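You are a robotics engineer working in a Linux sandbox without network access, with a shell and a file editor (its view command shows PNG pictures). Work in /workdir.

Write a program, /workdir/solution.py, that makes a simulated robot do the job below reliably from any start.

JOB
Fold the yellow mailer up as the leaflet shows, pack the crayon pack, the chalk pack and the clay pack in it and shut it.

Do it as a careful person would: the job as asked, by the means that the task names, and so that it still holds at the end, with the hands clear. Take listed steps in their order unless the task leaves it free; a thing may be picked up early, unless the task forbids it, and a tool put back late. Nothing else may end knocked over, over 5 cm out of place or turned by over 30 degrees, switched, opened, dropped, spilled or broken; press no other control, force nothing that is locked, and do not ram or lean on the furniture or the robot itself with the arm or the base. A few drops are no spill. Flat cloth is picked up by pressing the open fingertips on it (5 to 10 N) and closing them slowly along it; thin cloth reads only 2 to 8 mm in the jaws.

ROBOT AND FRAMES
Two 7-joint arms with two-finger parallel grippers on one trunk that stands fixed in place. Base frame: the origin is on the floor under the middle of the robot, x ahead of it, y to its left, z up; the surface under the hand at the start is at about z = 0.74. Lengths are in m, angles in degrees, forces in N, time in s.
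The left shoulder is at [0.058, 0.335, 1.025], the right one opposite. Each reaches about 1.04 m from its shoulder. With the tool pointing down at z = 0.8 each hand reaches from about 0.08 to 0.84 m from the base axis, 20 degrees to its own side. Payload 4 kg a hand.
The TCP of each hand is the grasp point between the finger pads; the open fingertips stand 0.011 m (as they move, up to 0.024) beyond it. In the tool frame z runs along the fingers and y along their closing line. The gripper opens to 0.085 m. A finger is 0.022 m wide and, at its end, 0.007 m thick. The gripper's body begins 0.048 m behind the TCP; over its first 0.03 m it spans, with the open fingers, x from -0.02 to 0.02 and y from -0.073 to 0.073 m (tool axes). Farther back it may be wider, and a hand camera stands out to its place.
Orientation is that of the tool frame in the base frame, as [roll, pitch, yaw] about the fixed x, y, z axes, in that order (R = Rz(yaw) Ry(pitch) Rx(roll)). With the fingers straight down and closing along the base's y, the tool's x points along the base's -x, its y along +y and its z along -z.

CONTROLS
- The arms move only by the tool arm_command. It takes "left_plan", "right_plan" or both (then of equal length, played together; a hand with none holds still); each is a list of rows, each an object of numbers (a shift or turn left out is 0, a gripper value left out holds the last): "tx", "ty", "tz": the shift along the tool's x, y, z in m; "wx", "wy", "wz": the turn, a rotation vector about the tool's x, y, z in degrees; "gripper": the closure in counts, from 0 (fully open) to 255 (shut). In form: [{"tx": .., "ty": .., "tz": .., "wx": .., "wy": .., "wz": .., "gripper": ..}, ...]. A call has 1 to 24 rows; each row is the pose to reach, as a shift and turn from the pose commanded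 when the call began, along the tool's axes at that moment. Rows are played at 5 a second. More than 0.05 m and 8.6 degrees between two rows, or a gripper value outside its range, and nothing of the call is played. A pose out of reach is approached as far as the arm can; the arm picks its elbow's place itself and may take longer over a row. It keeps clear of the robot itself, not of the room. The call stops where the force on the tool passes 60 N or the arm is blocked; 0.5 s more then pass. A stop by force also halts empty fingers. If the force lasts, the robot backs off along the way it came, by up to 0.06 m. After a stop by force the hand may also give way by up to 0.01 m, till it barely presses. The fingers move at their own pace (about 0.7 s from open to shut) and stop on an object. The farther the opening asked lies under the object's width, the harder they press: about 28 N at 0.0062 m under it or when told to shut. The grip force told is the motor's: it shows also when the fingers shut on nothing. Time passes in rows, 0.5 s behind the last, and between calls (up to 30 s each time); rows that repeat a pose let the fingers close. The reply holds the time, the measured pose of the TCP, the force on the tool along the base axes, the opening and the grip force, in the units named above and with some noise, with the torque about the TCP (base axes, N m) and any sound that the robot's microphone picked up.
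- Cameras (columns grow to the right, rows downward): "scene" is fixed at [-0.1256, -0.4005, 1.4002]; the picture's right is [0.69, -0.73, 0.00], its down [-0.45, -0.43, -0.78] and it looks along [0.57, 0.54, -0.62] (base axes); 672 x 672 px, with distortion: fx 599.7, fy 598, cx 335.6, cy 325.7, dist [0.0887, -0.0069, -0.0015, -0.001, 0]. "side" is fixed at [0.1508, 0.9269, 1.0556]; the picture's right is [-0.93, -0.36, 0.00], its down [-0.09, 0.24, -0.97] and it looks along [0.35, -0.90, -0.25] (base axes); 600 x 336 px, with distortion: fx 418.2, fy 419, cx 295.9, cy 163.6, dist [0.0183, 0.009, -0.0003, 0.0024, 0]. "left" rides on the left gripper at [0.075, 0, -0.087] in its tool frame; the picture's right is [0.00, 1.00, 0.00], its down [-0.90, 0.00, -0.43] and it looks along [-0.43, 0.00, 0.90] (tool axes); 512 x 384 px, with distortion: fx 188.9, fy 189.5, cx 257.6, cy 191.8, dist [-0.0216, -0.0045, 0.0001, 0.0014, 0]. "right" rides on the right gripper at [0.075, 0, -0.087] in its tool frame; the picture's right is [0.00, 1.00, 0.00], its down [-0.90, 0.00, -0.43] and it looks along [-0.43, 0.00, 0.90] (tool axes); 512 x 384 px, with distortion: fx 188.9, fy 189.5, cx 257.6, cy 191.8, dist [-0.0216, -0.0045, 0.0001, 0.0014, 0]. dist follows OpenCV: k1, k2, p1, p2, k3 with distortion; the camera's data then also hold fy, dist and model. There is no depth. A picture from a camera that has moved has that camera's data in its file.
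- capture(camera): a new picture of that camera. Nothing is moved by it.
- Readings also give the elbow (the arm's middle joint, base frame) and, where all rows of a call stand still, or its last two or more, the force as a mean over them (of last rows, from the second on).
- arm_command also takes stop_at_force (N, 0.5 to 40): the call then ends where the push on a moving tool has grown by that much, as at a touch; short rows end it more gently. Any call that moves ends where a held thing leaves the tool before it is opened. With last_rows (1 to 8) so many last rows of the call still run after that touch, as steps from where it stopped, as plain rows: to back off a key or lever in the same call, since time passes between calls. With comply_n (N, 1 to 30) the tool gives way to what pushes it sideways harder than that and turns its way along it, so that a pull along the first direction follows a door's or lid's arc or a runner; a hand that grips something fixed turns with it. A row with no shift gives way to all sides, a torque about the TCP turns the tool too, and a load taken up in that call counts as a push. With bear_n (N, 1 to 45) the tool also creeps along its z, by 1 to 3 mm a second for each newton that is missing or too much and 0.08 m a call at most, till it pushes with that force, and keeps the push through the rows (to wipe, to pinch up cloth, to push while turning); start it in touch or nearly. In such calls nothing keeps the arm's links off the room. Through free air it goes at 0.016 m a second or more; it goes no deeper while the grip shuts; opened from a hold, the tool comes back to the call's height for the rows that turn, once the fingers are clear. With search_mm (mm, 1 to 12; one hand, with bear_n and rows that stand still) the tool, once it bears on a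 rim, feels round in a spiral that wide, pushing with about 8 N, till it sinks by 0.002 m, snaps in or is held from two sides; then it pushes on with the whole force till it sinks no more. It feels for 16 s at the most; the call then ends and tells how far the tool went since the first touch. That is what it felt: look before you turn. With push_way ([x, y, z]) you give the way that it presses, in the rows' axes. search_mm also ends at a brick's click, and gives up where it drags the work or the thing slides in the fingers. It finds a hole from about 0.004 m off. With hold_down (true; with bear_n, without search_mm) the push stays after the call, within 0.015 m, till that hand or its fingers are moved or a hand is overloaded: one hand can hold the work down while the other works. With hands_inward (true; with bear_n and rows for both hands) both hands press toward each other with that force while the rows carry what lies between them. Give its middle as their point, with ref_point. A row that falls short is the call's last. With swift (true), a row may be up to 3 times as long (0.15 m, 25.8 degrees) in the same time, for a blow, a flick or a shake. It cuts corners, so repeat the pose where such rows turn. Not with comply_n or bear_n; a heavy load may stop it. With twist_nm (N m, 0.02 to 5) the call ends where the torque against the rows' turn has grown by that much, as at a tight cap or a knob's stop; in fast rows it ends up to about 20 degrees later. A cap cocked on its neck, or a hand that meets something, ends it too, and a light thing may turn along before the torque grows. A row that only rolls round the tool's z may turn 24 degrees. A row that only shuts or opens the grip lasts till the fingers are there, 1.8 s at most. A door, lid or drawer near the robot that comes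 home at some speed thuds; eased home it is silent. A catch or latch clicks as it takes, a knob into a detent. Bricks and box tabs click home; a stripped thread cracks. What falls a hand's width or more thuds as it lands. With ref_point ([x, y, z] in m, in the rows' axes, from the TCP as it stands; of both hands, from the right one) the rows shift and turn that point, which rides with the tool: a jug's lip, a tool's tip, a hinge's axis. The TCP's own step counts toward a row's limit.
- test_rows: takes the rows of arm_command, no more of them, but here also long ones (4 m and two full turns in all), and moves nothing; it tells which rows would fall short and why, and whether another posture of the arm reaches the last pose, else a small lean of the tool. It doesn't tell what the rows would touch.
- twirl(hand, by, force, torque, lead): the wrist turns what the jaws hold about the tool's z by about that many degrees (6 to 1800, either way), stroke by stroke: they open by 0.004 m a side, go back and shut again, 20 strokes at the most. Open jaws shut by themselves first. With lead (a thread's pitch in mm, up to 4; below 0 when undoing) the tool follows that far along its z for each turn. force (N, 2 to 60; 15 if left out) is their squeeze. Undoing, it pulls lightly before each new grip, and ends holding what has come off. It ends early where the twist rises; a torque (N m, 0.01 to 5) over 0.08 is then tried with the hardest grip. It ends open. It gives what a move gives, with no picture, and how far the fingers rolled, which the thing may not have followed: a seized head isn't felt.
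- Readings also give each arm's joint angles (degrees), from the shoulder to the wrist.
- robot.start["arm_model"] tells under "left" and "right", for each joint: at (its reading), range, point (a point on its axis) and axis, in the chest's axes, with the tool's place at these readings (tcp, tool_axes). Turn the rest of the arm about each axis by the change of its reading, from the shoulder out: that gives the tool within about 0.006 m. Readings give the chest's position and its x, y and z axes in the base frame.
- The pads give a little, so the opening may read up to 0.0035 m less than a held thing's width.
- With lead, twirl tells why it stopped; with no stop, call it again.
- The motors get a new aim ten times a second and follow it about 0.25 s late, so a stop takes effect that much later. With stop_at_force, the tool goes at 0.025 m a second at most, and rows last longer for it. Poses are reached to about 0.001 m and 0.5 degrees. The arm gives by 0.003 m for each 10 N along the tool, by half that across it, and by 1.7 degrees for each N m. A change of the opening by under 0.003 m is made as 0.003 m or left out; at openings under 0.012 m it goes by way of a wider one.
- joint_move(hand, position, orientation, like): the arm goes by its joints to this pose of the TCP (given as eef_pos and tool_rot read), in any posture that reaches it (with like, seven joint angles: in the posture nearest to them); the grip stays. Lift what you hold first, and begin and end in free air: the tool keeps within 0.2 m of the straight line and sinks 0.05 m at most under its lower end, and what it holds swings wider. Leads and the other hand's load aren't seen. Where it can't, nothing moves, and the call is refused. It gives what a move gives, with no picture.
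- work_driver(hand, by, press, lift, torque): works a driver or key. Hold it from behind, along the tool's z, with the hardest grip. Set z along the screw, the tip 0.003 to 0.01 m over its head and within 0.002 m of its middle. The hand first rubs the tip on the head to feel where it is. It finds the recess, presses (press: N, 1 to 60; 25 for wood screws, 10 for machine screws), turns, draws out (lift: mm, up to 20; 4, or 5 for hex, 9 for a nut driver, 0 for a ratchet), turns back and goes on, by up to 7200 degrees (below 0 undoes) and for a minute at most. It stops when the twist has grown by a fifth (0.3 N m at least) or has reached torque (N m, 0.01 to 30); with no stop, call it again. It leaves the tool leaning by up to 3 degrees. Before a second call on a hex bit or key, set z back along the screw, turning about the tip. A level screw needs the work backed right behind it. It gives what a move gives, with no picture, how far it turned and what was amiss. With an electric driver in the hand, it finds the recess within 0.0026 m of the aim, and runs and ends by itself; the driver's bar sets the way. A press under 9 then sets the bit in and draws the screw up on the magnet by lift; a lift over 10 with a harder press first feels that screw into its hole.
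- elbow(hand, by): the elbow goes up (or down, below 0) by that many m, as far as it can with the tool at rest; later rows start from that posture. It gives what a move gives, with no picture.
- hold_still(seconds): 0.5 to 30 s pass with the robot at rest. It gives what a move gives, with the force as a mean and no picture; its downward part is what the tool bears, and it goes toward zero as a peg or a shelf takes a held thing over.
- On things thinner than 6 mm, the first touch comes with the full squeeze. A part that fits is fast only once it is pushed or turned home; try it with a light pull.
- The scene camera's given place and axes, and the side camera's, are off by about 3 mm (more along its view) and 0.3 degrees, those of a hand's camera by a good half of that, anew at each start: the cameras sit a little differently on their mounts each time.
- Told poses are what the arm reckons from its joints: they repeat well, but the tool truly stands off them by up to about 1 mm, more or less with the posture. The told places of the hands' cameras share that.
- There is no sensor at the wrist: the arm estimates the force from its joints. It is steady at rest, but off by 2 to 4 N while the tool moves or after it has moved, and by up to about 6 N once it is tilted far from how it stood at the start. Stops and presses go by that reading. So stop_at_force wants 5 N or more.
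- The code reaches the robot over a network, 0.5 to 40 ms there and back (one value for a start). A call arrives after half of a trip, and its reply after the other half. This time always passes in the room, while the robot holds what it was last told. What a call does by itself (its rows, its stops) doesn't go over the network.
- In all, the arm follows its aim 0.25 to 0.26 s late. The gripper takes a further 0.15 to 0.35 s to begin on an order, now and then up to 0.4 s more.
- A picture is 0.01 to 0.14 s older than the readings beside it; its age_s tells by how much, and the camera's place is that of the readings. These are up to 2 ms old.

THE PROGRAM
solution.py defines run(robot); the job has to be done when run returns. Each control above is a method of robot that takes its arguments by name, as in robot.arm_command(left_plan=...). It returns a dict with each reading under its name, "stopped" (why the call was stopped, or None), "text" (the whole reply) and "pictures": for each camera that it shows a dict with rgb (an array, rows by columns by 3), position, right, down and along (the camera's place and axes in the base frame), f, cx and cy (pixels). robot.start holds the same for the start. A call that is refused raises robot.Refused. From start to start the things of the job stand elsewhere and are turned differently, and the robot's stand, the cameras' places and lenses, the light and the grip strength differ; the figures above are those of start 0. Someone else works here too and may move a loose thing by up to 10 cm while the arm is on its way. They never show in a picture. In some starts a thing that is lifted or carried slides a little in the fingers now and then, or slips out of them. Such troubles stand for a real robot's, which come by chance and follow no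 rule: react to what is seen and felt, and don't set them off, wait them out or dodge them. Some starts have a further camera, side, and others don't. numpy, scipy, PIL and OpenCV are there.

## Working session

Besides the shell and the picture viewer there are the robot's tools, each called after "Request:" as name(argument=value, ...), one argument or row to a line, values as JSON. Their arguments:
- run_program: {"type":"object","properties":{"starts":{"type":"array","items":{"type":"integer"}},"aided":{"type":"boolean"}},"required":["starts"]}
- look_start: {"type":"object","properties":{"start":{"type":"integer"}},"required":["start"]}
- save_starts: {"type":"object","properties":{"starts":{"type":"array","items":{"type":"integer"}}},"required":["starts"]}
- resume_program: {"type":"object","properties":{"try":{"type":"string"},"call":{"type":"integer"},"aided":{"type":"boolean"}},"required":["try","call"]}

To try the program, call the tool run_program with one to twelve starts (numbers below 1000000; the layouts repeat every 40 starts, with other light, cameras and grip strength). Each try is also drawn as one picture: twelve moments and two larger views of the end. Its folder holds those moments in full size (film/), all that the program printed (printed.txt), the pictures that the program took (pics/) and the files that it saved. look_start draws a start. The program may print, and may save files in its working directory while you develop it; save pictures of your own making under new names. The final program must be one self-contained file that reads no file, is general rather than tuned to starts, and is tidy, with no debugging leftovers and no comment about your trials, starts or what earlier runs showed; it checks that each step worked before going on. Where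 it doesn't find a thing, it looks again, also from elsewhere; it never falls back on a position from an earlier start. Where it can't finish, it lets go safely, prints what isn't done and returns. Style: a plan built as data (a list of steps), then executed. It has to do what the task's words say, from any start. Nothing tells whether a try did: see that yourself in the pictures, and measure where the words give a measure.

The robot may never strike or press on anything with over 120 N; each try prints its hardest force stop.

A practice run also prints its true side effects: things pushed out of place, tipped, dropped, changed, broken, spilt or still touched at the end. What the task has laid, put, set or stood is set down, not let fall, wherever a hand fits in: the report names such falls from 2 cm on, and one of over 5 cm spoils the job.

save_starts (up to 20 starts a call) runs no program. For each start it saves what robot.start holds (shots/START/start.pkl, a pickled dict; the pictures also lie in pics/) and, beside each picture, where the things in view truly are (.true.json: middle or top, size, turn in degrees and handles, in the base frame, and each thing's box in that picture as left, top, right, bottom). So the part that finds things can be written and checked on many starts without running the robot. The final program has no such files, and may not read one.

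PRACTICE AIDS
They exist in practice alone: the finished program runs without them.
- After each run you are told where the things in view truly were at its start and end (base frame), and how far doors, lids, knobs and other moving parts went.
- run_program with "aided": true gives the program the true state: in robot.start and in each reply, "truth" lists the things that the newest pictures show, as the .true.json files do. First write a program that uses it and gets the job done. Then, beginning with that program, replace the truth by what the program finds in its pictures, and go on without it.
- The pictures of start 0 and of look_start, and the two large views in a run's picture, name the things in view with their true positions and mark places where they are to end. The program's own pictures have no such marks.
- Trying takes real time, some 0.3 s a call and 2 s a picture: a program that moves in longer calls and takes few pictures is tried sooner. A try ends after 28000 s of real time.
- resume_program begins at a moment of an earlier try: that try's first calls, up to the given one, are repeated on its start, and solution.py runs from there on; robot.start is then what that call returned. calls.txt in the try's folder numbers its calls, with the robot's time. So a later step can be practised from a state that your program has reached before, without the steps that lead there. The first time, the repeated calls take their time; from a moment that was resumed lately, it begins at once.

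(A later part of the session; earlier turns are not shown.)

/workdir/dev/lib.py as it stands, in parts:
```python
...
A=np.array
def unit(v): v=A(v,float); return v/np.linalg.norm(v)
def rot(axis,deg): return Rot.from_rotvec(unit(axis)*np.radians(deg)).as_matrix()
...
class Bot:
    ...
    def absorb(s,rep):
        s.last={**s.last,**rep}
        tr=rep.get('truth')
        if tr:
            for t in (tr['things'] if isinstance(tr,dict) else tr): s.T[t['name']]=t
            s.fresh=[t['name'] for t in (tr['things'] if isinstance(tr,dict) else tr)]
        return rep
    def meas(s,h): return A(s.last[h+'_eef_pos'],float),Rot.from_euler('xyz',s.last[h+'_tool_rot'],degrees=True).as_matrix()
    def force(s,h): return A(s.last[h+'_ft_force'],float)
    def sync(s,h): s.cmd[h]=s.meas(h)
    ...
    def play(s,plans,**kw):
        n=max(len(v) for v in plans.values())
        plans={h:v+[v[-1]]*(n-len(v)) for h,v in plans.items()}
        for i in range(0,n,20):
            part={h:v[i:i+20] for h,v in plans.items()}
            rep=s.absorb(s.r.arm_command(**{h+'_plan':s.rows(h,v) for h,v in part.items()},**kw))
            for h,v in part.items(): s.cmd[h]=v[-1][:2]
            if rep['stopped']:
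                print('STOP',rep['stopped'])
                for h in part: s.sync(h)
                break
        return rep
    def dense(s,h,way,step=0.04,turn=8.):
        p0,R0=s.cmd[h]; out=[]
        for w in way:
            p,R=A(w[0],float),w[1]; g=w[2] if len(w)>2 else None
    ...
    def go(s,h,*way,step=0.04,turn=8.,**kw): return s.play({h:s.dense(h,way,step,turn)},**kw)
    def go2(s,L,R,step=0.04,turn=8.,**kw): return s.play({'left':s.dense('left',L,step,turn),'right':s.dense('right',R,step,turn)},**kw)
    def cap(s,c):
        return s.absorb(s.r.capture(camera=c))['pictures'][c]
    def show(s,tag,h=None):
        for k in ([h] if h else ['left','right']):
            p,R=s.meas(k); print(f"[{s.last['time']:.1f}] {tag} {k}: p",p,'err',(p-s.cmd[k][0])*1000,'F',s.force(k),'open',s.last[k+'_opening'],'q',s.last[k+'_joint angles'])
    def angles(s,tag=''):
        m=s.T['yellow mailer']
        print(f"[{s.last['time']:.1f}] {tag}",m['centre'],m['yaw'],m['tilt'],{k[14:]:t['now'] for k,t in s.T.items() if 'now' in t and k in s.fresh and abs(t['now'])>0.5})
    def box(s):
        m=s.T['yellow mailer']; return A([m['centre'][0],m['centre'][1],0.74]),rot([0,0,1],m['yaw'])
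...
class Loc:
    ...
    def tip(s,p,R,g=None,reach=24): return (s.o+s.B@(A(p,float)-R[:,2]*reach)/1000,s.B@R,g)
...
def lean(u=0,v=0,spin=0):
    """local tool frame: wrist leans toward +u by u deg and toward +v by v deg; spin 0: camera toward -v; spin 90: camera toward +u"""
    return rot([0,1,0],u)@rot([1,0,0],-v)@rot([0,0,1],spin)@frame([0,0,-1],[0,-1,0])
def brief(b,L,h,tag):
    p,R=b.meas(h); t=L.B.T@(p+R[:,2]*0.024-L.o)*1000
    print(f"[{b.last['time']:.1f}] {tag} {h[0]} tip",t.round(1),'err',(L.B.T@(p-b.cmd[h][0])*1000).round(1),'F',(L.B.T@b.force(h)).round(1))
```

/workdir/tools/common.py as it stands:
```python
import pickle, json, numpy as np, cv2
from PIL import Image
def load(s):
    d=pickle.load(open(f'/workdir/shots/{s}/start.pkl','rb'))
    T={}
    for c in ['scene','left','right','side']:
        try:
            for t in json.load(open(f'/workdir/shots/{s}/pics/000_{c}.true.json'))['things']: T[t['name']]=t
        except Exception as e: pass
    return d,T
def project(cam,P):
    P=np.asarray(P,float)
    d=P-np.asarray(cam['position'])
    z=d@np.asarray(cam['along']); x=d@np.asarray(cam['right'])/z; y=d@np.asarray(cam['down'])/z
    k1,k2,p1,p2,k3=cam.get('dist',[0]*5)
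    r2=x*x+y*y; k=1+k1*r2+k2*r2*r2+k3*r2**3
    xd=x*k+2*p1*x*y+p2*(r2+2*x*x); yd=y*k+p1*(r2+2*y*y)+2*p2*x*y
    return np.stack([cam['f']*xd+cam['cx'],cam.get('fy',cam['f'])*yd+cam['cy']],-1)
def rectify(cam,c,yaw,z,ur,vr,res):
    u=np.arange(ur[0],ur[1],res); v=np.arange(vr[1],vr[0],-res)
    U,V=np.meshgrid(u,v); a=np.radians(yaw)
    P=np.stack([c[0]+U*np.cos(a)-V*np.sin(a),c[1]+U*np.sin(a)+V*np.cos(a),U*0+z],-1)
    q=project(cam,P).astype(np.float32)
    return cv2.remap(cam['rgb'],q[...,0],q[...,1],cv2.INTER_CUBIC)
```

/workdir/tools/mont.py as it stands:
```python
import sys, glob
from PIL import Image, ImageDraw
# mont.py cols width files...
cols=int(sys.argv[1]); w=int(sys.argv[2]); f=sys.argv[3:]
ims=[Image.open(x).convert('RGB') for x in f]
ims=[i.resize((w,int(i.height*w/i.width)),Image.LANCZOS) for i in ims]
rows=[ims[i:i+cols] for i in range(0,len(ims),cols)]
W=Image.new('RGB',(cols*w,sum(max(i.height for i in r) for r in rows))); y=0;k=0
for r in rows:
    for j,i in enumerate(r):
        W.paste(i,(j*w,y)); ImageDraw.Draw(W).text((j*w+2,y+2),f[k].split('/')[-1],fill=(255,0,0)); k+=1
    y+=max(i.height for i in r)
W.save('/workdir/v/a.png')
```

```bash
cd /workdir; cat > dev/kin.py <<'EOF'
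def rodr(a,t):
    x,y,z=a; c,s=np.cos(t),np.sin(t); C=1-c
    return np.array([[c+x*x*C,x*y*C-z*s,x*z*C+y*s],[y*x*C+z*s,c+y*y*C,y*z*C-x*s],[z*x*C-y*s,z*y*C+x*s,c+z*z*C]])
def logR(R):
    w=np.array([R[2,1]-R[1,2],R[0,2]-R[2,0],R[1,0]-R[0,1]])/2; s=np.linalg.norm(w); c=(np.trace(R)-1)/2
    if s<1e-6: return w if c>0 else Rot.from_matrix(R).as_rotvec()
    return w/s*np.arctan2(s,c)
class Arm:
    def __init__(s,start,h):
        m=start['arm_model'][h]; C=A(start['chest axes'],float).T; c=A(start['chest position'],float)
        s.q0=np.radians(m['at']); s.lo,s.hi=np.radians(m['range']).T
        s.pt=A(m['point'])@C.T+c; s.ax=A([unit(a) for a in m['axis']])@C.T
        s.tcp=C@A(m['tcp'])+c; s.R=C@A(m['tool_axes']).T
    def fk(s,q):
        R=np.eye(3); t=np.zeros(3); P=np.zeros((7,3)); X=np.zeros((7,3))
        for i in range(7):
            P[i]=R@s.pt[i]+t; X[i]=R@s.ax[i]; Q=rodr(X[i],q[i]-s.q0[i]); R=Q@R; t=Q@(t-P[i])+P[i]
        return R@s.tcp+t,R@s.R,P,X
    def ik(s,p,R,q,it=30,push=0.0):
        q=q.copy()
        for k in range(it):
            pp,RR,P,X=s.fk(q); e=np.r_[p-pp,0.3*logR(R@RR.T)]
            if np.abs(e).max()<1e-4 and k>1: break
            J=np.vstack([np.cross(X,pp-P).T,0.3*X.T])
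            m=np.minimum(q-s.lo,s.hi-q); w=np.clip(m/0.3,0.05,1)
            Jp=(J*w).T@np.linalg.inv((J*w)@J.T+1e-5*np.eye(6)); d=Jp@e
            if push and k<2:
                g=np.clip(0.6-(q-s.lo),0,None)-np.clip(0.6-(s.hi-q),0,None); d+=push*(g-Jp@(J@g))
            q=np.clip(q+d*min(1,0.3/max(np.abs(d).max(),1e-9)),s.lo,s.hi)
        return q,np.linalg.norm(e)
EOF
cat > tools/reach.py <<'EOF'
import sys; sys.path.insert(0,'tools')
from common import *
exec(open('dev/lib.py').read()); exec(open('dev/kin.py').read())
d,T=load(3); arms={h:Arm(d,h) for h in ('left','right')}
for h,a in arms.items():
    print(h,a.fk(np.radians([0,0,0,0,0,0,0]))[2].round(3).tolist(), a.fk(np.zeros(7))[0], a.fk(np.zeros(7))[1].round(2).tolist())
print(arms['right'].fk(np.radians([47.2, 49.5, -37.3, 102.5, 42.4, 43.1, 77.8]))[0],'[0.2109 0.1038 0.7648]')
def path(a,p,R):
    q=a.q0; p0,R0=a.fk(q)[:2]; rv=logR(R0.T@R)
    for t in np.linspace(0,1,12)[1:]:
        q,e=a.ik(p0+(p-p0)*t,R0@Rot.from_rotvec(rv*t).as_matrix(),q,push=0.3)
    return q,e
L=Loc(A([0.36,0.16,0.74]),rot([0,0,1],-90))
for h,a in arms.items():
    print(h,'rows lean v -60..60, cols lean u -60..60: j4/j6/j7')
    for lv in range(60,-61,-20):
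        row=[]
        for lu in range(-60,61,20):
            p,R,_=L.tip([0,0,30],lean(lu,lv)); q,e=path(a,p,R); q=np.degrees(q)
            row.append('%3d/%4d/%4d'%tuple(q[[3,5,6]]) if e<2e-3 else '      --     ')
        print(lv,' | '.join(row))
EOF
python3 tools/reach.py
```

```text
left [[0.06, 0.33, 0.896], [0.06, 0.336, 1.025], [0.06, 0.342, 1.235], [0.06, 0.335, 1.446], [0.06, 0.329, 1.654], [0.06, 0.329, 1.76], [0.06, 0.329, 1.927]] [0.0596 0.3288 2.0694] [[-1.0, 0.0, -0.0], [-0.0, -1.0, 0.0], [-0.0, 0.0, 1.0]]
right [[0.06, -0.33, 0.896], [0.06, -0.335, 1.025], [0.06, -0.342, 1.235], [0.06, -0.335, 1.446], [0.06, -0.329, 1.654], [0.06, -0.329, 1.76], [0.06, -0.329, 1.928]] [ 0.0603 -0.3285  2.0695] [[-1.0, 0.0, 0.0], [-0.0, -1.0, 0.0], [0.0, 0.0, 1.0]]
[0.2107 0.1043 0.7646] [0.2109 0.1038 0.7648]
left rows lean v -60..60, cols lean u -60..60: j4/j6/j7
60  65/ 108/ 167 |  68/ 101/ 160 |  68/  99/ 152 |  64/ 101/ 144 |  59/ 107/ 133 |  51/ 116/ 125 |       --     
40  86/  85/ 163 |  90/  76/ 156 |  89/  75/ 148 |  85/  79/ 140 |  77/  89/ 127 |  66/ 101/ 117 |  53/ 115/ 117
20 107/  60/ 160 | 111/  49/ 152 | 110/  47/ 144 | 104/  55/ 133 |  94/  71/ 118 |  81/  88/ 108 |  67/ 104/ 106
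0 126/  28/ 156 | 132/  12/ 147 | 131/  13/ 137 | 123/  30/ 114 | 111/  54/  99 |  97/  76/  94 |  82/  95/  96
-20       --      |       --      |       --      | 141/  16/  28 | 127/  46/  65 | 112/  69/  74 |  97/  88/  82
-40       --      |       --      |       --      |       --      | 139/  62/  23 | 124/  72/  47 | 111/  85/  64
-60       --      |       --      |       --      |       --      | 143/ 103/  -7 | 133/  85/  19 | 123/  88/  42
right rows lean v -60..60, cols lean u -60..60: j4/j6/j7
60       --      |       --      |       --      |       --      |       --      |  26/ 102/ 157 |  32/  98/ 169
40       --      |       --      |       --      |  29/ 100/ 124 |  53/  77/ 136 |  66/  64/ 150 |  71/  60/ 161
20       --      |       --      |  15/ 111/ 114 |  57/  76/ 113 |  79/  50/ 123 |  93/  30/ 139 |  98/  22/ 151
0       --      |       --      |  45/  91/ 101 |  75/  60/  95 |  97/  26/  97 | 113/  -6/ 116 | 120/ -24/ 143
-20       --      |  25/ 109/ 108 |  62/  82/  85 |  88/  52/  69 | 110/   7/  38 | 126/ -37/  97 | 133/ -70/ 131
-40  16/ 115/ 123 |  51/  97/  91 |  75/  80/  68 |  95/  59/  42 | 113/  45/   0 | 128/ -36/  68 | 132/ -87/ 107
-60  53/ 101/  99 |  67/  94/  75 |  82/  85/  51 |  95/  76/  24 | 106/  74/  -6 | 114/  82/ -36 | 119/ -41/  83
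```

```bash
cd /workdir; cat > tools/fing.py <<'EOF'
import sys; sys.path.insert(0,'tools')
from common import *
ims=[]
for f,x in [('runs/003_start3/pics/009_left',0.011),('runs/003_start3/pics/009_left',0.0195),('runs/003_start3/pics/002_left',0.0135)]:
    cam=json.load(open(f+'.json')); cam['rgb']=np.array(Image.open(f+'.png').convert('RGB'))
    cam.update(position=[0.075,0,-0.087],right=[0,1,0],down=[-0.9026,0,-0.4304],along=[-0.4304,0,0.9026])
    y=np.arange(-0.02,0.085,0.0002); z=np.arange(0.035,-0.1,-0.0002); Y,Z=np.meshgrid(y,z)
    q=project(cam,np.stack([Y*0+x,Y,Z],-1)).astype(np.float32); im=cv2.remap(cam['rgb'],q[...,0],q[...,1],cv2.INTER_CUBIC)
    im=(255*(im/255.)**0.6).astype(np.uint8)
    for k in range(-10,81,10): im[:,(k+20)*5]=(255,0,0) if k%50==0 else (200,120,120); cv2.putText(im,str(k),((k+20)*5,10),0,.4,(0,0,255))
    for k in range(-90,31,10): im[(35-k)*5]=(255,0,0) if k%50==0 else (200,120,120); cv2.putText(im,str(k),(0,(35-k)*5),0,.4,(0,0,255))
    ims.append(im)
Image.fromarray(np.hstack(ims)).save('v/a.png')
EOF
python3 tools/fing.py
```

```text
(no output)
```

View /workdir/v/a.png

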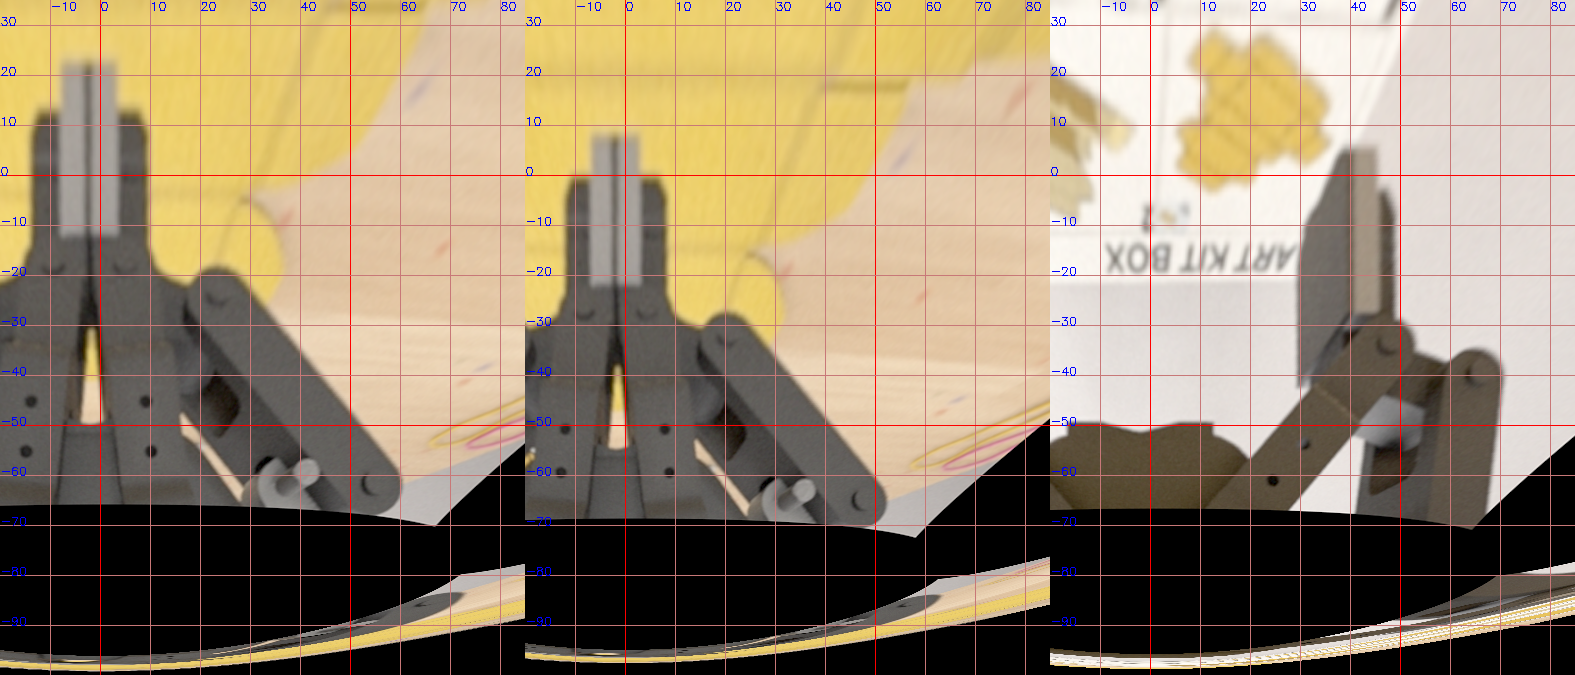

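```bash
cd /workdir
cat > dev/shape.py <<'EOF'
def hand_boxes(half):
    """boxes (centre, half size, turn about x in deg) of a hand in its tool frame, mm; half: half the opening"""
    reach=-33+np.sqrt(57.5**2-(half-5.7)**2)
    B=[((0,0,-100),(38,38,24),0),((0,0,-190),(42,42,70),0),((0,0,-64),(20,30,15),0),((-48,0,-98),(12,16,18),0),((78,0,-100),(17,14,17),0),((50,0,-115),(16,8,8),0),((58,0,-150),(24,46,14),0)]
    for s in (1,-1):
        B.append(((0,s*(half+3.5),reach-18.5),(11,3.5,18.5),0))
        B.append(((0,s*(half+9),reach-22),(8,4,17),0))
        a=A([half+25,reach-50]); b=A([58+half*0.22,-66-half*0.45]); d=b-a
        B.append(((0,s*(a[0]+b[0])/2,(a[1]+b[1])/2),(13.5,6,np.linalg.norm(d)/2+6),np.degrees(np.arctan2(-s*d[0],d[1]))))
        a=A([half+7.5,reach-44]); b=A([13,-77]); d=b-a
        B.append(((0,s*(a[0]+b[0])/2,(a[1]+b[1])/2),(19.5,7,np.linalg.norm(d)/2+5),np.degrees(np.arctan2(-s*d[0],d[1]))))
        B.append(((0,s*45,-80),(12,17,9),0))
    return [(A(c,float),A(h,float),rot([1,0,0],t)) for c,h,t in B]
def box_points(boxes,gap=9):
    out=[]
    for c,h,R in boxes:
        g=np.stack(np.meshgrid(*[np.linspace(-1,1,max(2,int(2*x/gap)+1)) for x in h]),-1).reshape(-1,3)
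        g=g[np.abs(g).max(1)>0.999]*h
        if h[0]==h[1] and h[0]>30:
            r=np.linalg.norm(g[:,:2],axis=1); g[:,:2]*=np.minimum(1,h[0]/np.maximum(r,1e-9))[:,None]
        out.append(g@R.T+c)
    return np.vstack(out)
def box_dist(P,boxes):
    best=np.full(len(P),1e9)
    for c,h,R in boxes:
        l=(P-c)@R
        q=np.abs(l)-h if not (h[0]==h[1] and h[0]>30) else np.stack([np.linalg.norm(l[:,:2],axis=1)-h[0],np.abs(l[:,2])-h[2]],1)
        best=np.minimum(best,np.linalg.norm(np.maximum(q,0),axis=1)+np.minimum(q.max(1),0))
    return best
EOF
cat > tools/dry.py <<'EOF'
import sys,os; sys.path.insert(0,'/workdir/tools')
from common import *
exec(open('/workdir/dev/lib.py').read()); exec(open('/workdir/dev/kin.py').read()); exec(open('/workdir/dev/shape.py').read())
from functools import lru_cache
@lru_cache(None)
def shp(half): b=hand_boxes(half); return b,box_points(b)
class Fake:
    class Refused(Exception): pass
    def __init__(s,n):
        s.start,s.T=load(n); s.start['truth']=list(s.T.values()); s.arm={h:Arm(s.start,h) for h in ('left','right')}
        s.q={h:a.q0 for h,a in s.arm.items()}; s.pose={h:a.fk(a.q0)[:2] for h,a in s.arm.items()}; s.g={'left':0,'right':0}; s.t=0; s.n=0; s.log=[]
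    def rep(s):
        r=dict(time=s.t,stopped=None,text='',pictures={k:v for k,v in s.start['pictures'].items()})
        for h in s.arm:
            p,R=s.pose[h]; r.update({h+'_eef_pos':p,h+'_tool_rot':Rot.from_matrix(R).as_euler('xyz',degrees=True),h+'_ft_force':[0,0,0],h+'_ft_torque':[0,0,0],h+'_opening':0.085*(1-s.g[h]/255),h+'_joint angles':np.degrees(s.q[h]).round(1)})
        return r
    def clear(s):
        (pl,Rl),(pr,Rr)=s.pose['left'],s.pose['right']
        bl,Pl=shp(round(42.6*(1-s.g['left']/255)/3)*3); br,Pr=shp(round(42.6*(1-s.g['right']/255)/3)*3)
        WL=Pl@Rl.T+pl*1000; WR=Pr@Rr.T+pr*1000
        low=min(WL[Pl[:,2]<-15,2].min(),WR[Pr[:,2]<-15,2].min())-740
        d=box_dist((WL-pr*1000)@Rr,br).min()
        segs=[]
        for h in s.arm:
            P=s.arm[h].fk(s.q[h])[2]; segs.append(np.vstack([np.linspace(P[a],P[b],8) for a,b in ((1,3),(3,5),(5,6))]))
        da=np.linalg.norm(segs[0][:,None]-segs[1],axis=2).min()*1000-95
        return d,da,low
    def arm_command(s,left_plan=None,right_plan=None,**kw):
        s.n+=1; plans={h:p for h,p in (('left',left_plan),('right',right_plan)) if p}; base=dict(s.pose); worst=[1e9]*3; msg=set()
        for i in range(len(next(iter(plans.values())))):
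            for h,pl in plans.items():
                r=pl[i]; p0,R0=base[h]; p=p0+R0@A([r.get(k,0) for k in('tx','ty','tz')]); R=R0@Rot.from_rotvec(np.radians([r.get(k,0) for k in('wx','wy','wz')])).as_matrix()
                s.q[h],e=s.arm[h].ik(p,R,s.q[h],push=0.15); s.pose[h]=(p,R); s.g[h]=r.get('gripper',s.g[h])
                m=np.degrees(np.minimum(s.q[h]-s.arm[h].lo,s.arm[h].hi-s.q[h]))
                if e>1e-3: msg.add(f'{h} UNREACHABLE j{m.argmin()+1}')
                elif m.min()<4: msg.add(f'{h} near limit j{m.argmin()+1}')
            worst=np.minimum(worst,s.clear()); s.t+=0.2
        s.t+=0.5
        if msg or worst[0]<12 or worst[1]<10 or worst[2]<8: print(f'  !! call {s.n}',sorted(msg),'hands %.0f arms %.0f table %.0f'%tuple(worst),{h:np.degrees(s.q[h]).round().astype(int).tolist() for h in plans} if msg else '')
        return s.rep()
    def capture(s,camera): s.n+=1; return s.rep()
    def hold_still(s,seconds): s.n+=1; s.t+=seconds; return s.rep()
if __name__=='__main__':
    ns={}; exec(open('/workdir/solution.py').read(),ns)
    if len(sys.argv)<3: ns['print']=lambda *a,**k:None
    f=Fake(int(sys.argv[1])); ns['run'](f); print('dry done',f.n,'calls',round(f.t),'s')
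EOF
python3 - <<'EOF'
s=open('/workdir/dev/lib.py').read()
s=s.replace("""            if rep['stopped']:
""","""            for h in part:
                if np.linalg.norm(s.meas(h)[0]-s.cmd[h][0])>0.025 and not rep['stopped']:
                    raise RuntimeError('short '+h+' '+' | '.join(l for l in rep['text'].split('\\n') if not l.startswith(('left_e','right_e','chest','left_ft','right_ft'))))
            if rep['stopped']:
""")
open('/workdir/dev/lib.py','w').write(s)
EOF
cat > dev/e3.py <<'EOF'
def run(robot):
    b=Bot(robot); L=Loc(*b.box()); V=73
    def hold(z): return L.low([52,V,z],lean(-48,10,0),255)
    Rr=lean(0,0,70)
    b.go2([hold(60)],[L.low([200,V,120],lean(0,0,60),255)])
    b.go('left',hold(8)); b.go('left',*[hold(-10)]*2,step=0.004); brief(b,L,'left','hold')
    def at(th,r,ln=0,dz=0): 
        t=np.radians(th); R=lean(ln,0,70); return L.tip(A([90+r*np.cos(t),V,r*np.sin(t)+dz])+11*R[:,0]+7*R[:,1]*np.sign(R[0,1]),R)
    b.go('right',at(0,52,0,30)); b.cap('scene');  b.cap('right')
    b.go('right',*[at(0,52,0,-.3)]*3); brief(b,L,'right',f'z')
    for r in (45,41,37):
        b.go('right',*[at(0,r,0,-.3)]*3); brief(b,L,'right',f'r{r}')
    for th in [6,12,18,24,30,36]:
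        b.go('right',*[at(th,37,0,th/10)]*3,step=0.002); brief(b,L,'right',f'th{th}'); b.angles()
    for th in [45,60,75,90,105,120,135]:
        ln=lambda t: min(45,max(0,t-40))
        b.go('right',*[at(t,37,ln(t)) for t in range(40,th+1,5)],*[at(th,37,ln(th))]*2); b.angles(f'held {th}'); brief(b,L,'right','')
        b.go('right',*[at(t,37,ln(t)) for t in range(th,39,-10)],at(30,40)); b.angles('released')
    b.absorb(robot.hold_still(seconds=10)); b.angles('later')
EOF
cat dev/lib.py dev/e3.py > solution.py; python3 tools/dry.py 3
```

```text
  !! call 3 [] hands 152 arms 223 table 3 
  !! call 4 [] hands 70 arms 149 table 3 
  !! call 7 [] hands 63 arms 139 table 3 
  !! call 8 [] hands 56 arms 132 table 3 
  !! call 9 [] hands 52 arms 129 table 3 
  !! call 10 [] hands 48 arms 125 table 3 
  !! call 11 [] hands 48 arms 125 table 3 
  !! call 12 [] hands 49 arms 126 table 3 
  !! call 13 [] hands 48 arms 127 table 3 
  !! call 14 [] hands 48 arms 127 table 3 
  !! call 15 [] hands 48 arms 127 table 3 
  !! call 16 [] hands 48 arms 127 table 3 
  !! call 17 [] hands 46 arms 125 table 3 
  !! call 18 [] hands 50 arms 129 table 3 
  !! call 19 [] hands 46 arms 125 table 3 
  !! call 20 [] hands 46 arms 125 table 3 
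  !! call 21 [] hands 46 arms 125 table 3 
  !! call 22 [] hands 50 arms 129 table 3 
  !! call 23 [] hands 43 arms 125 table 3 
  !! call 24 [] hands 43 arms 125 table 3 
  !! call 25 [] hands 35 arms 125 table 3 
  !! call 26 [] hands 35 arms 129 table 3 
  !! call 27 [] hands 26 arms 125 table 3 
  !! call 28 [] hands 26 arms 125 table 3 
  !! call 29 [] hands 17 arms 125 table 3 
  !! call 30 [] hands 17 arms 168 table 3 
  !! call 31 [] hands 17 arms 129 table 3 
dry done 32 calls 69 s
```

Request:
run_program(
  starts=[3],
  aided=true,
)

```text
start 3: the program ran to its end; ended at 71 s after 32 calls; force stops 0; side effects: kit box back is still touched; picture: runs/010_start3/film.png
truly, at the start (base frame, m): yellow mailer middle [0.324, 0.184, 0.741], turned -85.0 degrees; crayon pack middle [0.308, -0.169, 0.753], turned -67.0 degrees; yellow mailer inside top [0.328, 0.184, 0.743], turned -85.0 degrees; chalk pack middle [0.383, -0.143, 0.753], turned -76.0 degrees; clay pack middle [0.459, -0.117, 0.753], turned -68.0 degrees; yellow mailer left lid wing middle [0.47, 0.3, 0.741], turned to 0.0 degrees (shut 90.0, open 0.0); yellow mailer lid middle [0.479, 0.197, 0.741], turned to -0.0 degrees (shut 90.0, open 0.0); yellow mailer left back ear middle [0.391, 0.301, 0.741], turned to 0.0 degrees (shut 90.0, open 0.0); yellow mailer tuck flap middle [0.552, 0.204, 0.741], turned to -0.0 degrees (shut 90.0, open 0.0); yellow mailer back wall middle [0.403, 0.191, 0.741], turned to -0.0 degrees (shut 90.0, open 0.0); yellow mailer left outer wall middle [0.314, 0.306, 0.741], turned to -0.0 degrees (shut 90.0, open 0.0); yellow mailer right lid wing middle [0.488, 0.094, 0.741], turned to 0.0 degrees (shut 90.0, open 0.0); green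 plug middle [0.477, -0.327, 0.746], turned -90.0 degrees; yellow mailer left wall top middle [0.311, 0.339, 0.741], turned to -0.0 degrees (shut 90.0, open 0.0); yellow mailer right back ear middle [0.411, 0.08, 0.741], turned to 0.0 degrees (shut 90.0, open 0.0); art goods tray middle [0.383, -0.143, 0.747], turned -71.0 degrees
truly, at the end (base frame, m): yellow mailer middle [0.324, 0.184, 0.742], turned -85.0 degrees; crayon pack middle [0.308, -0.169, 0.753], turned -67.0 degrees; yellow mailer inside top [0.328, 0.184, 0.743], turned -85.0 degrees; chalk pack middle [0.383, -0.143, 0.753], turned -76.0 degrees; clay pack middle [0.459, -0.117, 0.753], turned -68.0 degrees; yellow mailer back wall middle [0.403, 0.191, 0.741], turned to -0.0 degrees (shut 90.0, open 0.0); yellow mailer right back ear middle [0.409, 0.096, 0.762], turned to 77.3 degrees (shut 90.0, open 0.0); yellow mailer right outer wall middle [0.335, 0.061, 0.742], turned to 0.0 degrees (shut 90.0, open 0.0); yellow mailer right wall top middle [0.338, 0.028, 0.742], turned to -0.0 degrees (shut 90.0, open 0.0); yellow mailer lid middle [0.479, 0.197, 0.742], turned to 0.1 degrees (shut 90.0, open 0.0); yellow mailer right lid wing middle [0.488, 0.094, 0.742], turned to 0.2 degrees (shut 90.0, open 0.0); yellow mailer right inner wall middle [0.341, -0.003, 0.742], turned to -0.0 degrees (shut 90.0, open 0.0); yellow mailer left back ear middle [0.391, 0.301, 0.742], turned to 0.1 degrees (shut 90.0, open 0.0); yellow mailer tuck flap middle [0.552, 0.204, 0.742], turned to -0.0 degrees (shut 90.0, open 0.0); yellow mailer right front ear middle [0.257, 0.066, 0.742], turned to -0.0 degrees (shut 90.0, open 0.0); yellow mailer left lid wing middle [0.47, 0.3, 0.742], turned to 0.0 degrees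 (shut 90.0, open 0.0)
truly, parts that move: yellow mailer left lid wing turns from 90 (shut) to 0 (open) degrees: 0 at the start, 0 to 0 on the way, 0 at the end; yellow mailer lid turns from 90 (shut) to 0 (open) degrees: -0 at the start, -0 to 0.1 on the way, 0.1 at the end; yellow mailer left back ear turns from 90 (shut) to 0 (open) degrees: 0 at the start, 0 to 0.1 on the way, 0.1 at the end; yellow mailer tuck flap turns from 90 (shut) to 0 (open) degrees: -0 at the start, -0 to -0 on the way, -0 at the end; yellow mailer back wall turns from 90 (shut) to 0 (open) degrees: -0 at the start, -0 to -0 on the way, -0 at the end; yellow mailer left outer wall turns from 90 (shut) to 0 (open) degrees: -0 at the start, -0 to -0 on the way, -0 at the end; yellow mailer right lid wing turns from 90 (shut) to 0 (open) degrees: 0 at the start, 0 to 0.2 on the way, 0.2 at the end; yellow mailer left wall top turns from 90 (shut) to 0 (open) degrees: -0 at the start, -0 to -0 on the way, -0 at the end
F [ 6.9 -0.   4.2]
[10.7] r37 r tip [146.1  75.4   0.5] err [ 6.1 -0.4  0.8] F [12.  -1.   6.1]
[12.2] th6 r tip [145.9  75.4   3.2] err [ 6.1 -0.4 -1.3] F [10.5  0.2  0.7]
[12.2]  [0.324, 0.184, 0.742] -85.0 0 {'right back ear': 3.6}
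[13.8] th12 r tip [145.6  75.6   7.8] err [ 6.3 -0.2 -1.1] F [ 9.8 -0.5  0.9]
[13.8]  [0.324, 0.184, 0.742] -85.0 0 {'right back ear': 9.6}
[15.3] th18 r tip [144.5  75.5  12. ] err [ 6.2 -0.3 -1.2] F [12.  -1.6  1.9]
[15.3]  [0.324, 0.184, 0.742] -85.0 0 {'right back ear': 15.0}
[16.8] th24 r tip [143.   75.5  16.8] err [ 6.1 -0.3 -0.6] F [11.5 -2.9  2.7]
[16.8]  [0.324, 0.184, 0.742] -85.0 0 {'right back ear': 21.8}
[18.3] th30 r tip [141.1  75.6  21.2] err [ 6.  -0.2 -0.3] F [10.7 -2.3  2.9]
[18.3]  [0.324, 0.184, 0.742] -85.0 0 {'right back ear': 28.0}
[19.8] th36 r tip [138.4  75.5  25.6] err [ 5.4 -0.3  0.3] F [10.6 -1.8  4.1]
[19.8]  [0.324, 0.184, 0.742] -85.0 0 {'right back ear': 34.7}
[21.1] held 45 [0.324, 0.184, 0.742] -85.0 0 {'right back ear': 40.2}
[21.1]  r tip [135.8  75.6  28.3] err [ 6.7 -0.2  3.2] F [11.9 -3.   8.2]
[22.1] released [0.324, 0.184, 0.742] -85.0 0 {'right back ear': 26.1}
[24.0] held 60 [0.324, 0.184, 0.742] -85.0 0 {'right back ear': 56.9}
[24.0]  r tip [125.   75.7  34.1] err [ 4.5 -0.1  6.5] F [14.1 -5.4 15.5]
[25.7] released [0.324, 0.184, 0.742] -85.0 0 {'right back ear': 25.3}
[28.2] held 75 [0.324, 0.184, 0.742] -85.0 0 {'right back ear': 77.3}
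[28.2]  r tip [109.1  76.   38.6] err [-0.5  0.1  9.9] F [ 6.2 -2.3 18. ]
[30.3] released [0.324, 0.184, 0.742] -85.0 0 {'right back ear': 26.4}
[33.4] held 90 [0.324, 0.184, 0.742] -85.0 0 {'right back ear': 90.2}
[33.4]  r tip [99.4 75.  27.9] err [ 0.3 -0.9 -0.1] F [1.5 0.5 0.3]
[36.1] released [0.324, 0.184, 0.742] -85.0 0 {'right back ear': 45.0}
[39.9] held 105 [0.324, 0.184, 0.742] -85.0 0 {'right back ear': 106.8}
[39.9]  r tip [89.5 74.7 26.7] err [ 0.1 -1.  -0. ] F [2.8 1.1 1. ]
[42.8] released [0.324, 0.184, 0.742] -85.0 0 {'right back ear': 54.2}
[47.1] held 120 [0.324, 0.184, 0.742] -85.0 0 {'right back ear': 122.6}
[47.1]  r tip [80.8 74.8 22.9] err [ 0.3 -1.1 -0.2] F [ 1.5 -0.5  1.9]
[51.2] released [0.324, 0.184, 0.742] -85.0 0 {'right back ear': 62.9}
[56.6] held 135 [0.324, 0.184, 0.742] -85.0 0 {'right back ear': 146.4}
[56.6]  r tip [72.4 75.5 17.3] err [-0.5 -0.3  0.2] F [ 2.7 -0.   2.9]
[60.9] released [0.324, 0.184, 0.742] -85.0 0 {'right back ear': 77.3}
[71.4] later [0.324, 0.184, 0.742] -85.0 0 {'right back ear': 77.3}
```

```bash
cd /workdir
cat > tools/maps.py <<'EOF'
import sys; sys.path.insert(0,'tools')
from common import *
ims=[]
for s in range(40):
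    d,T=load(s)
    im=rectify(d['pictures']['scene'],[0,0],-90,0.74,(-0.62,0.38),(0.08,0.88),0.004).copy()
    for x in (0.2,0.4,0.6,0.8): im[int((0.88-x)/0.004),::2]=(255,0,0)
    for y in (0.4,0.2,0,-0.2): im[::2,int((0.62-y)/0.004)]=(255,0,0)
    cv2.putText(im,str(s),(3,14),0,.5,(0,255,0),2); ims.append(im)
ims+= [ims[0]*0]*2
Image.fromarray(np.vstack([np.hstack(ims[i*7:i*7+7]) for i in range(6)])).save('v/a.png')
EOF
python3 tools/maps.py
```

```text
(no output)
```

View /workdir/v/a.png

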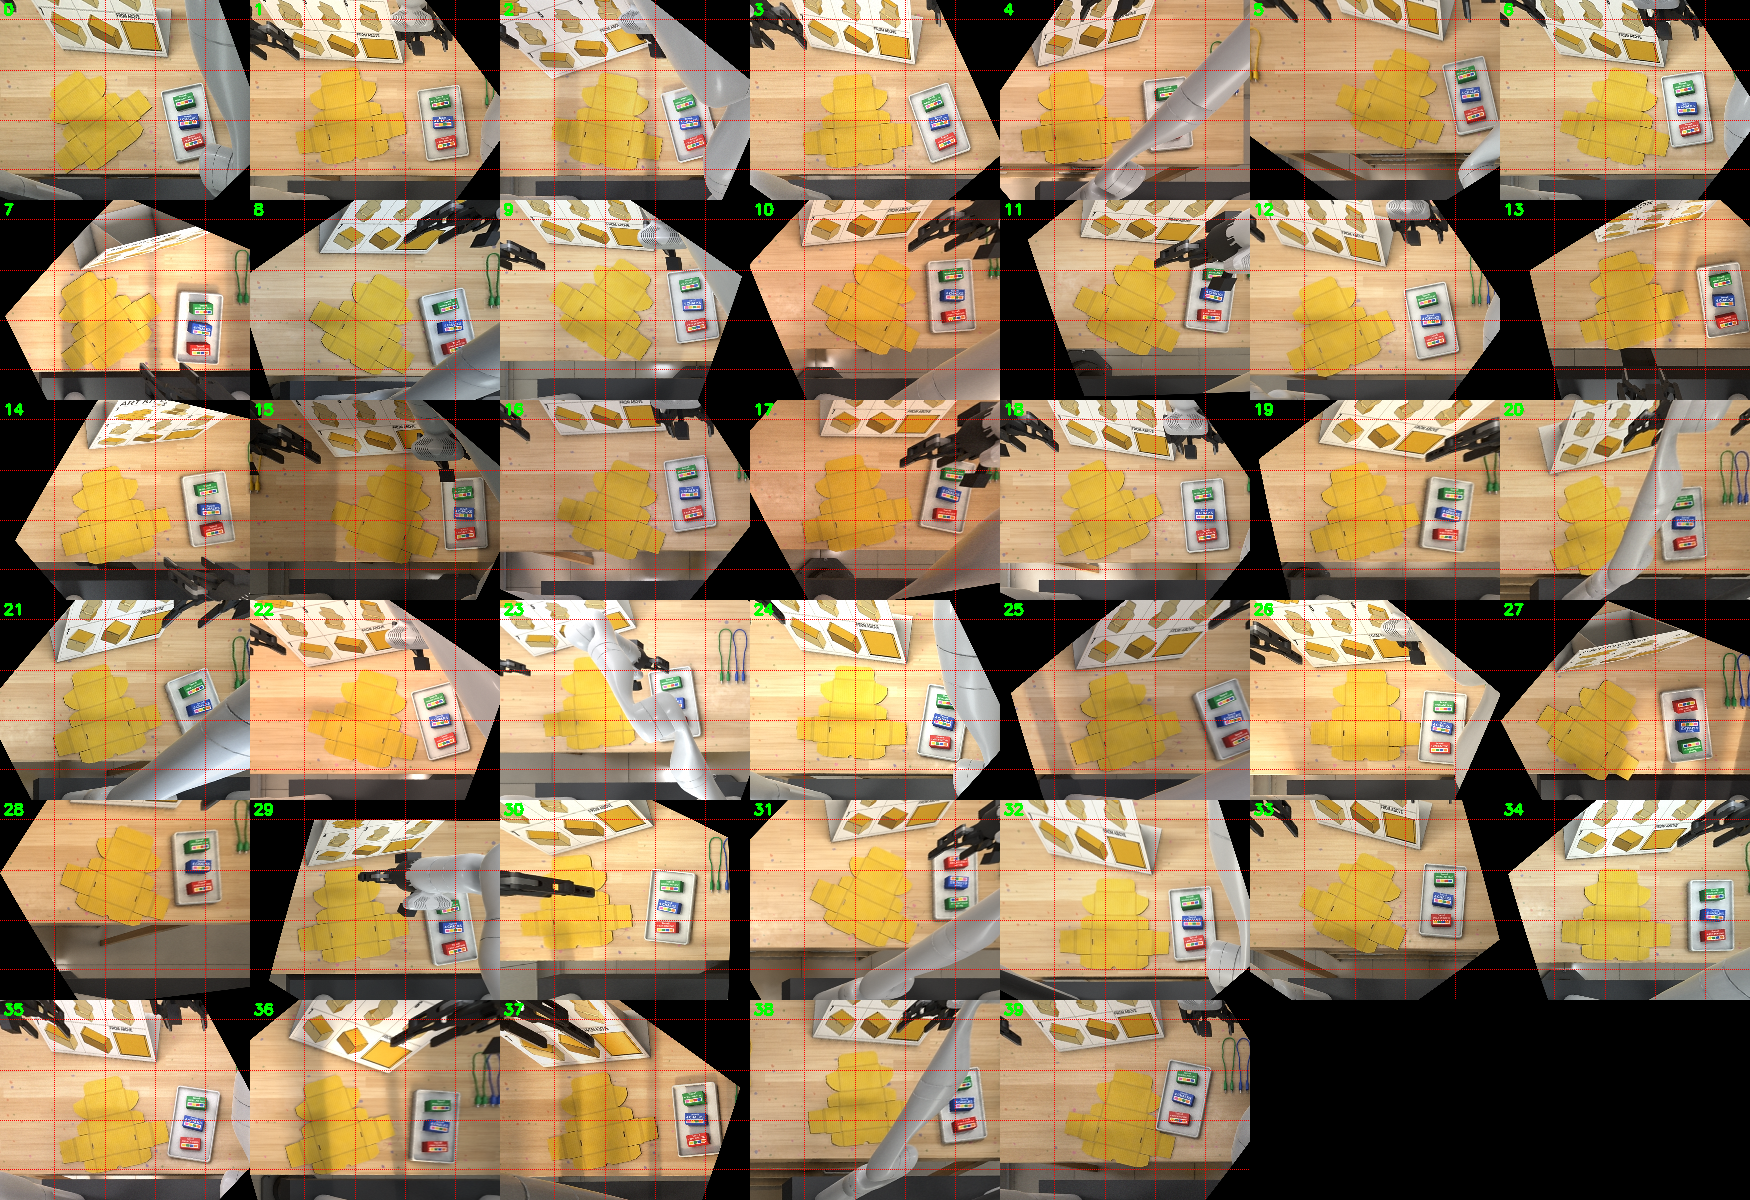

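```bash
cd /workdir
cat >> dev/lib.py <<'EOF'
def where(b):
    """box frame from the truth, refined over the pivots that are fixed to the floor"""
    m=b.T['yellow mailer']; P=[[0,0]]; Q=[m['centre'][:2]]
    K={'back wall':(0,49),'front wall':(0,-49),'right outer wall':(93.4,0),'left outer wall':(-93.4,0)}
    for k,p in K.items():
        if 'yellow mailer '+k in b.fresh: P.append(p); Q.append(b.T['yellow mailer '+k]['pivot'][:2])
    P=A(P)/1000; Q=A(Q); B=rot([0,0,1],m['yaw'])
    c=(Q-P@B[:2,:2].T).mean(0)
    return Loc(A([c[0],c[1],0.74]),B)
def press(b,L,h,u,v,R,force=35,z0=40):
    b.go(h,L.low([u,v,z0],R,255),L.low([u,v,10],R))
    b.go(h,*[L.low([u,v,2.7-force/3.1],R)]*2,step=0.005); brief(b,L,h,'hold')
def corner(L,p,R,d,g=None):
    """pose with the tip's edge that faces d at p"""
    return L.tip(A(p,float)-11*np.sign(R[:,0]@d)*R[:,0],R,g)
EOF
cat > dev/ab.py <<'EOF'
def back_wall(b,L):
    Rh=lean(35,0); Rv=lean(); U=45; d=A([0,-1,0])
    b.go2([L.low([U,275,120],Rv,255)],[L.low([140,-28,60],Rh,255)])
    press(b,L,'right',140,-28,Rh)
    def at(th,r,dz=0,R=Rv): t=np.radians(th); return corner(L,[U,49+r*np.cos(t),r*np.sin(t)+dz],R,d)
    b.go('left',at(0,213,20)); b.go('left',at(0,213,-0.5),at(0,200,-0.5),at(0,200,-0.5),step=0.005); brief(b,L,'left','edge')
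    for a,c in ((0,10),(10,25),(25,55)):
        b.go('left',*[at(t,199,t/30) for t in np.arange(a+1.25,c+1,1.25 if c<20 else 2.5)]); brief(b,L,'left',f'th{c}'); b.angles()
    b.go('left',at(50,215)); b.cap('scene'); b.angles('released')
    b.go('left',at(35,225),at(15,225,0))
    way=[at(t,205,-22) for t in range(25,81,8)]+[at(100,170),at(110,145),at(120,120)]
    b.go('left',*way,step=0.02); brief(b,L,'left','120'); b.angles()
    way2=[at(130,98),at(140,80),at(150,68,2),at(160,58,3)]
    b.go('left',*way2,step=0.012); brief(b,L,'left','160'); b.angles(); b.cap('scene')
    for t in (168,174,180):
        b.go('left',*[at(t,52,3)]*2,step=0.005); brief(b,L,'left',t); b.angles()
    b.go('left',*way2[::-1],at(120,120),at(100,170),at(80,200),at(70,240),step=0.03); b.cap('scene'); b.angles('released')
    b.go2([L.low([-60,130,260],Rv),L.low([-150,-20,260],Rv)],[L.low([140,-28,60],Rh),L.low([160,-100,120],Rv)])
def front_wall(b,L):
    Rh=lean(-38,0); Rv=lean(); U=22; d=A([0,1,0])
    b.go('left',L.low([-120,-40,130],Rh)); press(b,L,'left',-8,-22,Rh,42)
    def at(th,r,dz=0,R=Rv,U=U): t=np.radians(th); return corner(L,[U,-49-r*np.cos(t),r*np.sin(t)+dz],R,d)
    b.go('right',at(0,65,40)); b.go('right',at(0,65,-0.5),at(0,58,-0.5),at(0,42,-0.5),at(0,42,-0.5),step=0.005); brief(b,L,'right','edge')
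    def edge(th,N=17):
        t=np.radians(th); return corner(L,[U,-49-58.4*np.cos(t)+N*np.cos(t+0.25),58.4*np.sin(t)-N*0.4*np.sin(t-0.25*min(1,th/8))],Rv,d)
    for a,c in ((0,12),(12,24),(24,40),(40,60)):
        b.go('right',*[edge(t) for t in np.arange(a+2,c+1,2)]); brief(b,L,'right',f'th{c}'); b.angles()
    b.go('right',at(55,64),at(40,72)); b.angles('released')
    b.go('left',L.low([-8,-22,30],Rh),L.low([-145,0,60],Rh)); press(b,L,'left',-145,28,lean(-40,0))
    U=-55; R=lean(10,-15)
    b.go('right',at(15,75,0,R,U))
    way=[at(t,r,0,R,U) for t,r in ((20,60),(35,54),(50,50),(70,48),(90,48),(110,48),(130,48))]
    b.go('right',*way,step=0.01); brief(b,L,'right','130'); b.angles()
    for t in (150,165,172,180):
        b.go('right',*[at(t,50,6,R,U)]*2,step=0.008); brief(b,L,'right',t); b.angles()
    b.go('right',at(140,50,6,R,U),at(110,50,3,R,U),at(70,55,3,R,U),at(70,90,3,R,U),step=0.015); b.cap('scene'); b.angles('released')
    b.go2([L.low([-145,10,60],Rh),L.low([-180,-20,130],Rh)],[L.low([100,-100,130],Rv)])
EOF
cat > dev/main.py <<'EOF'
def run(robot):
    b=Bot(robot); b.cap('scene'); back_wall(b,where(b)); front_wall(b,where(b)); b.cap('scene'); b.cap('side'); b.angles('end')
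EOF
sed -i "s/worst\[2\]<8/worst[2]<-5/" tools/dry.py
cat dev/lib.py dev/ab.py dev/main.py > solution.py; python3 tools/dry.py 14
```

```text
  !! call 23 ['left UNREACHABLE j4', 'left near limit j4', 'left near limit j7'] hands 216 arms 239 table 151 {'left': [83, -46, 94, 145, 16, 30, 165]}
  !! call 24 ['left UNREACHABLE j4'] hands 128 arms 217 table 31 {'left': [147, -49, 154, 145, 52, -24, 131]}
  !! call 25 ['left UNREACHABLE j4'] hands 146 arms 231 table 10 {'left': [161, -50, 174, 145, 65, -38, 121]}
  !! call 33 ['left UNREACHABLE j4', 'left near limit j4'] hands 21 arms 91 table 31 {'left': [124, -34, 165, 140, 133, -35, 72]}
dry done 46 calls 69 s
```

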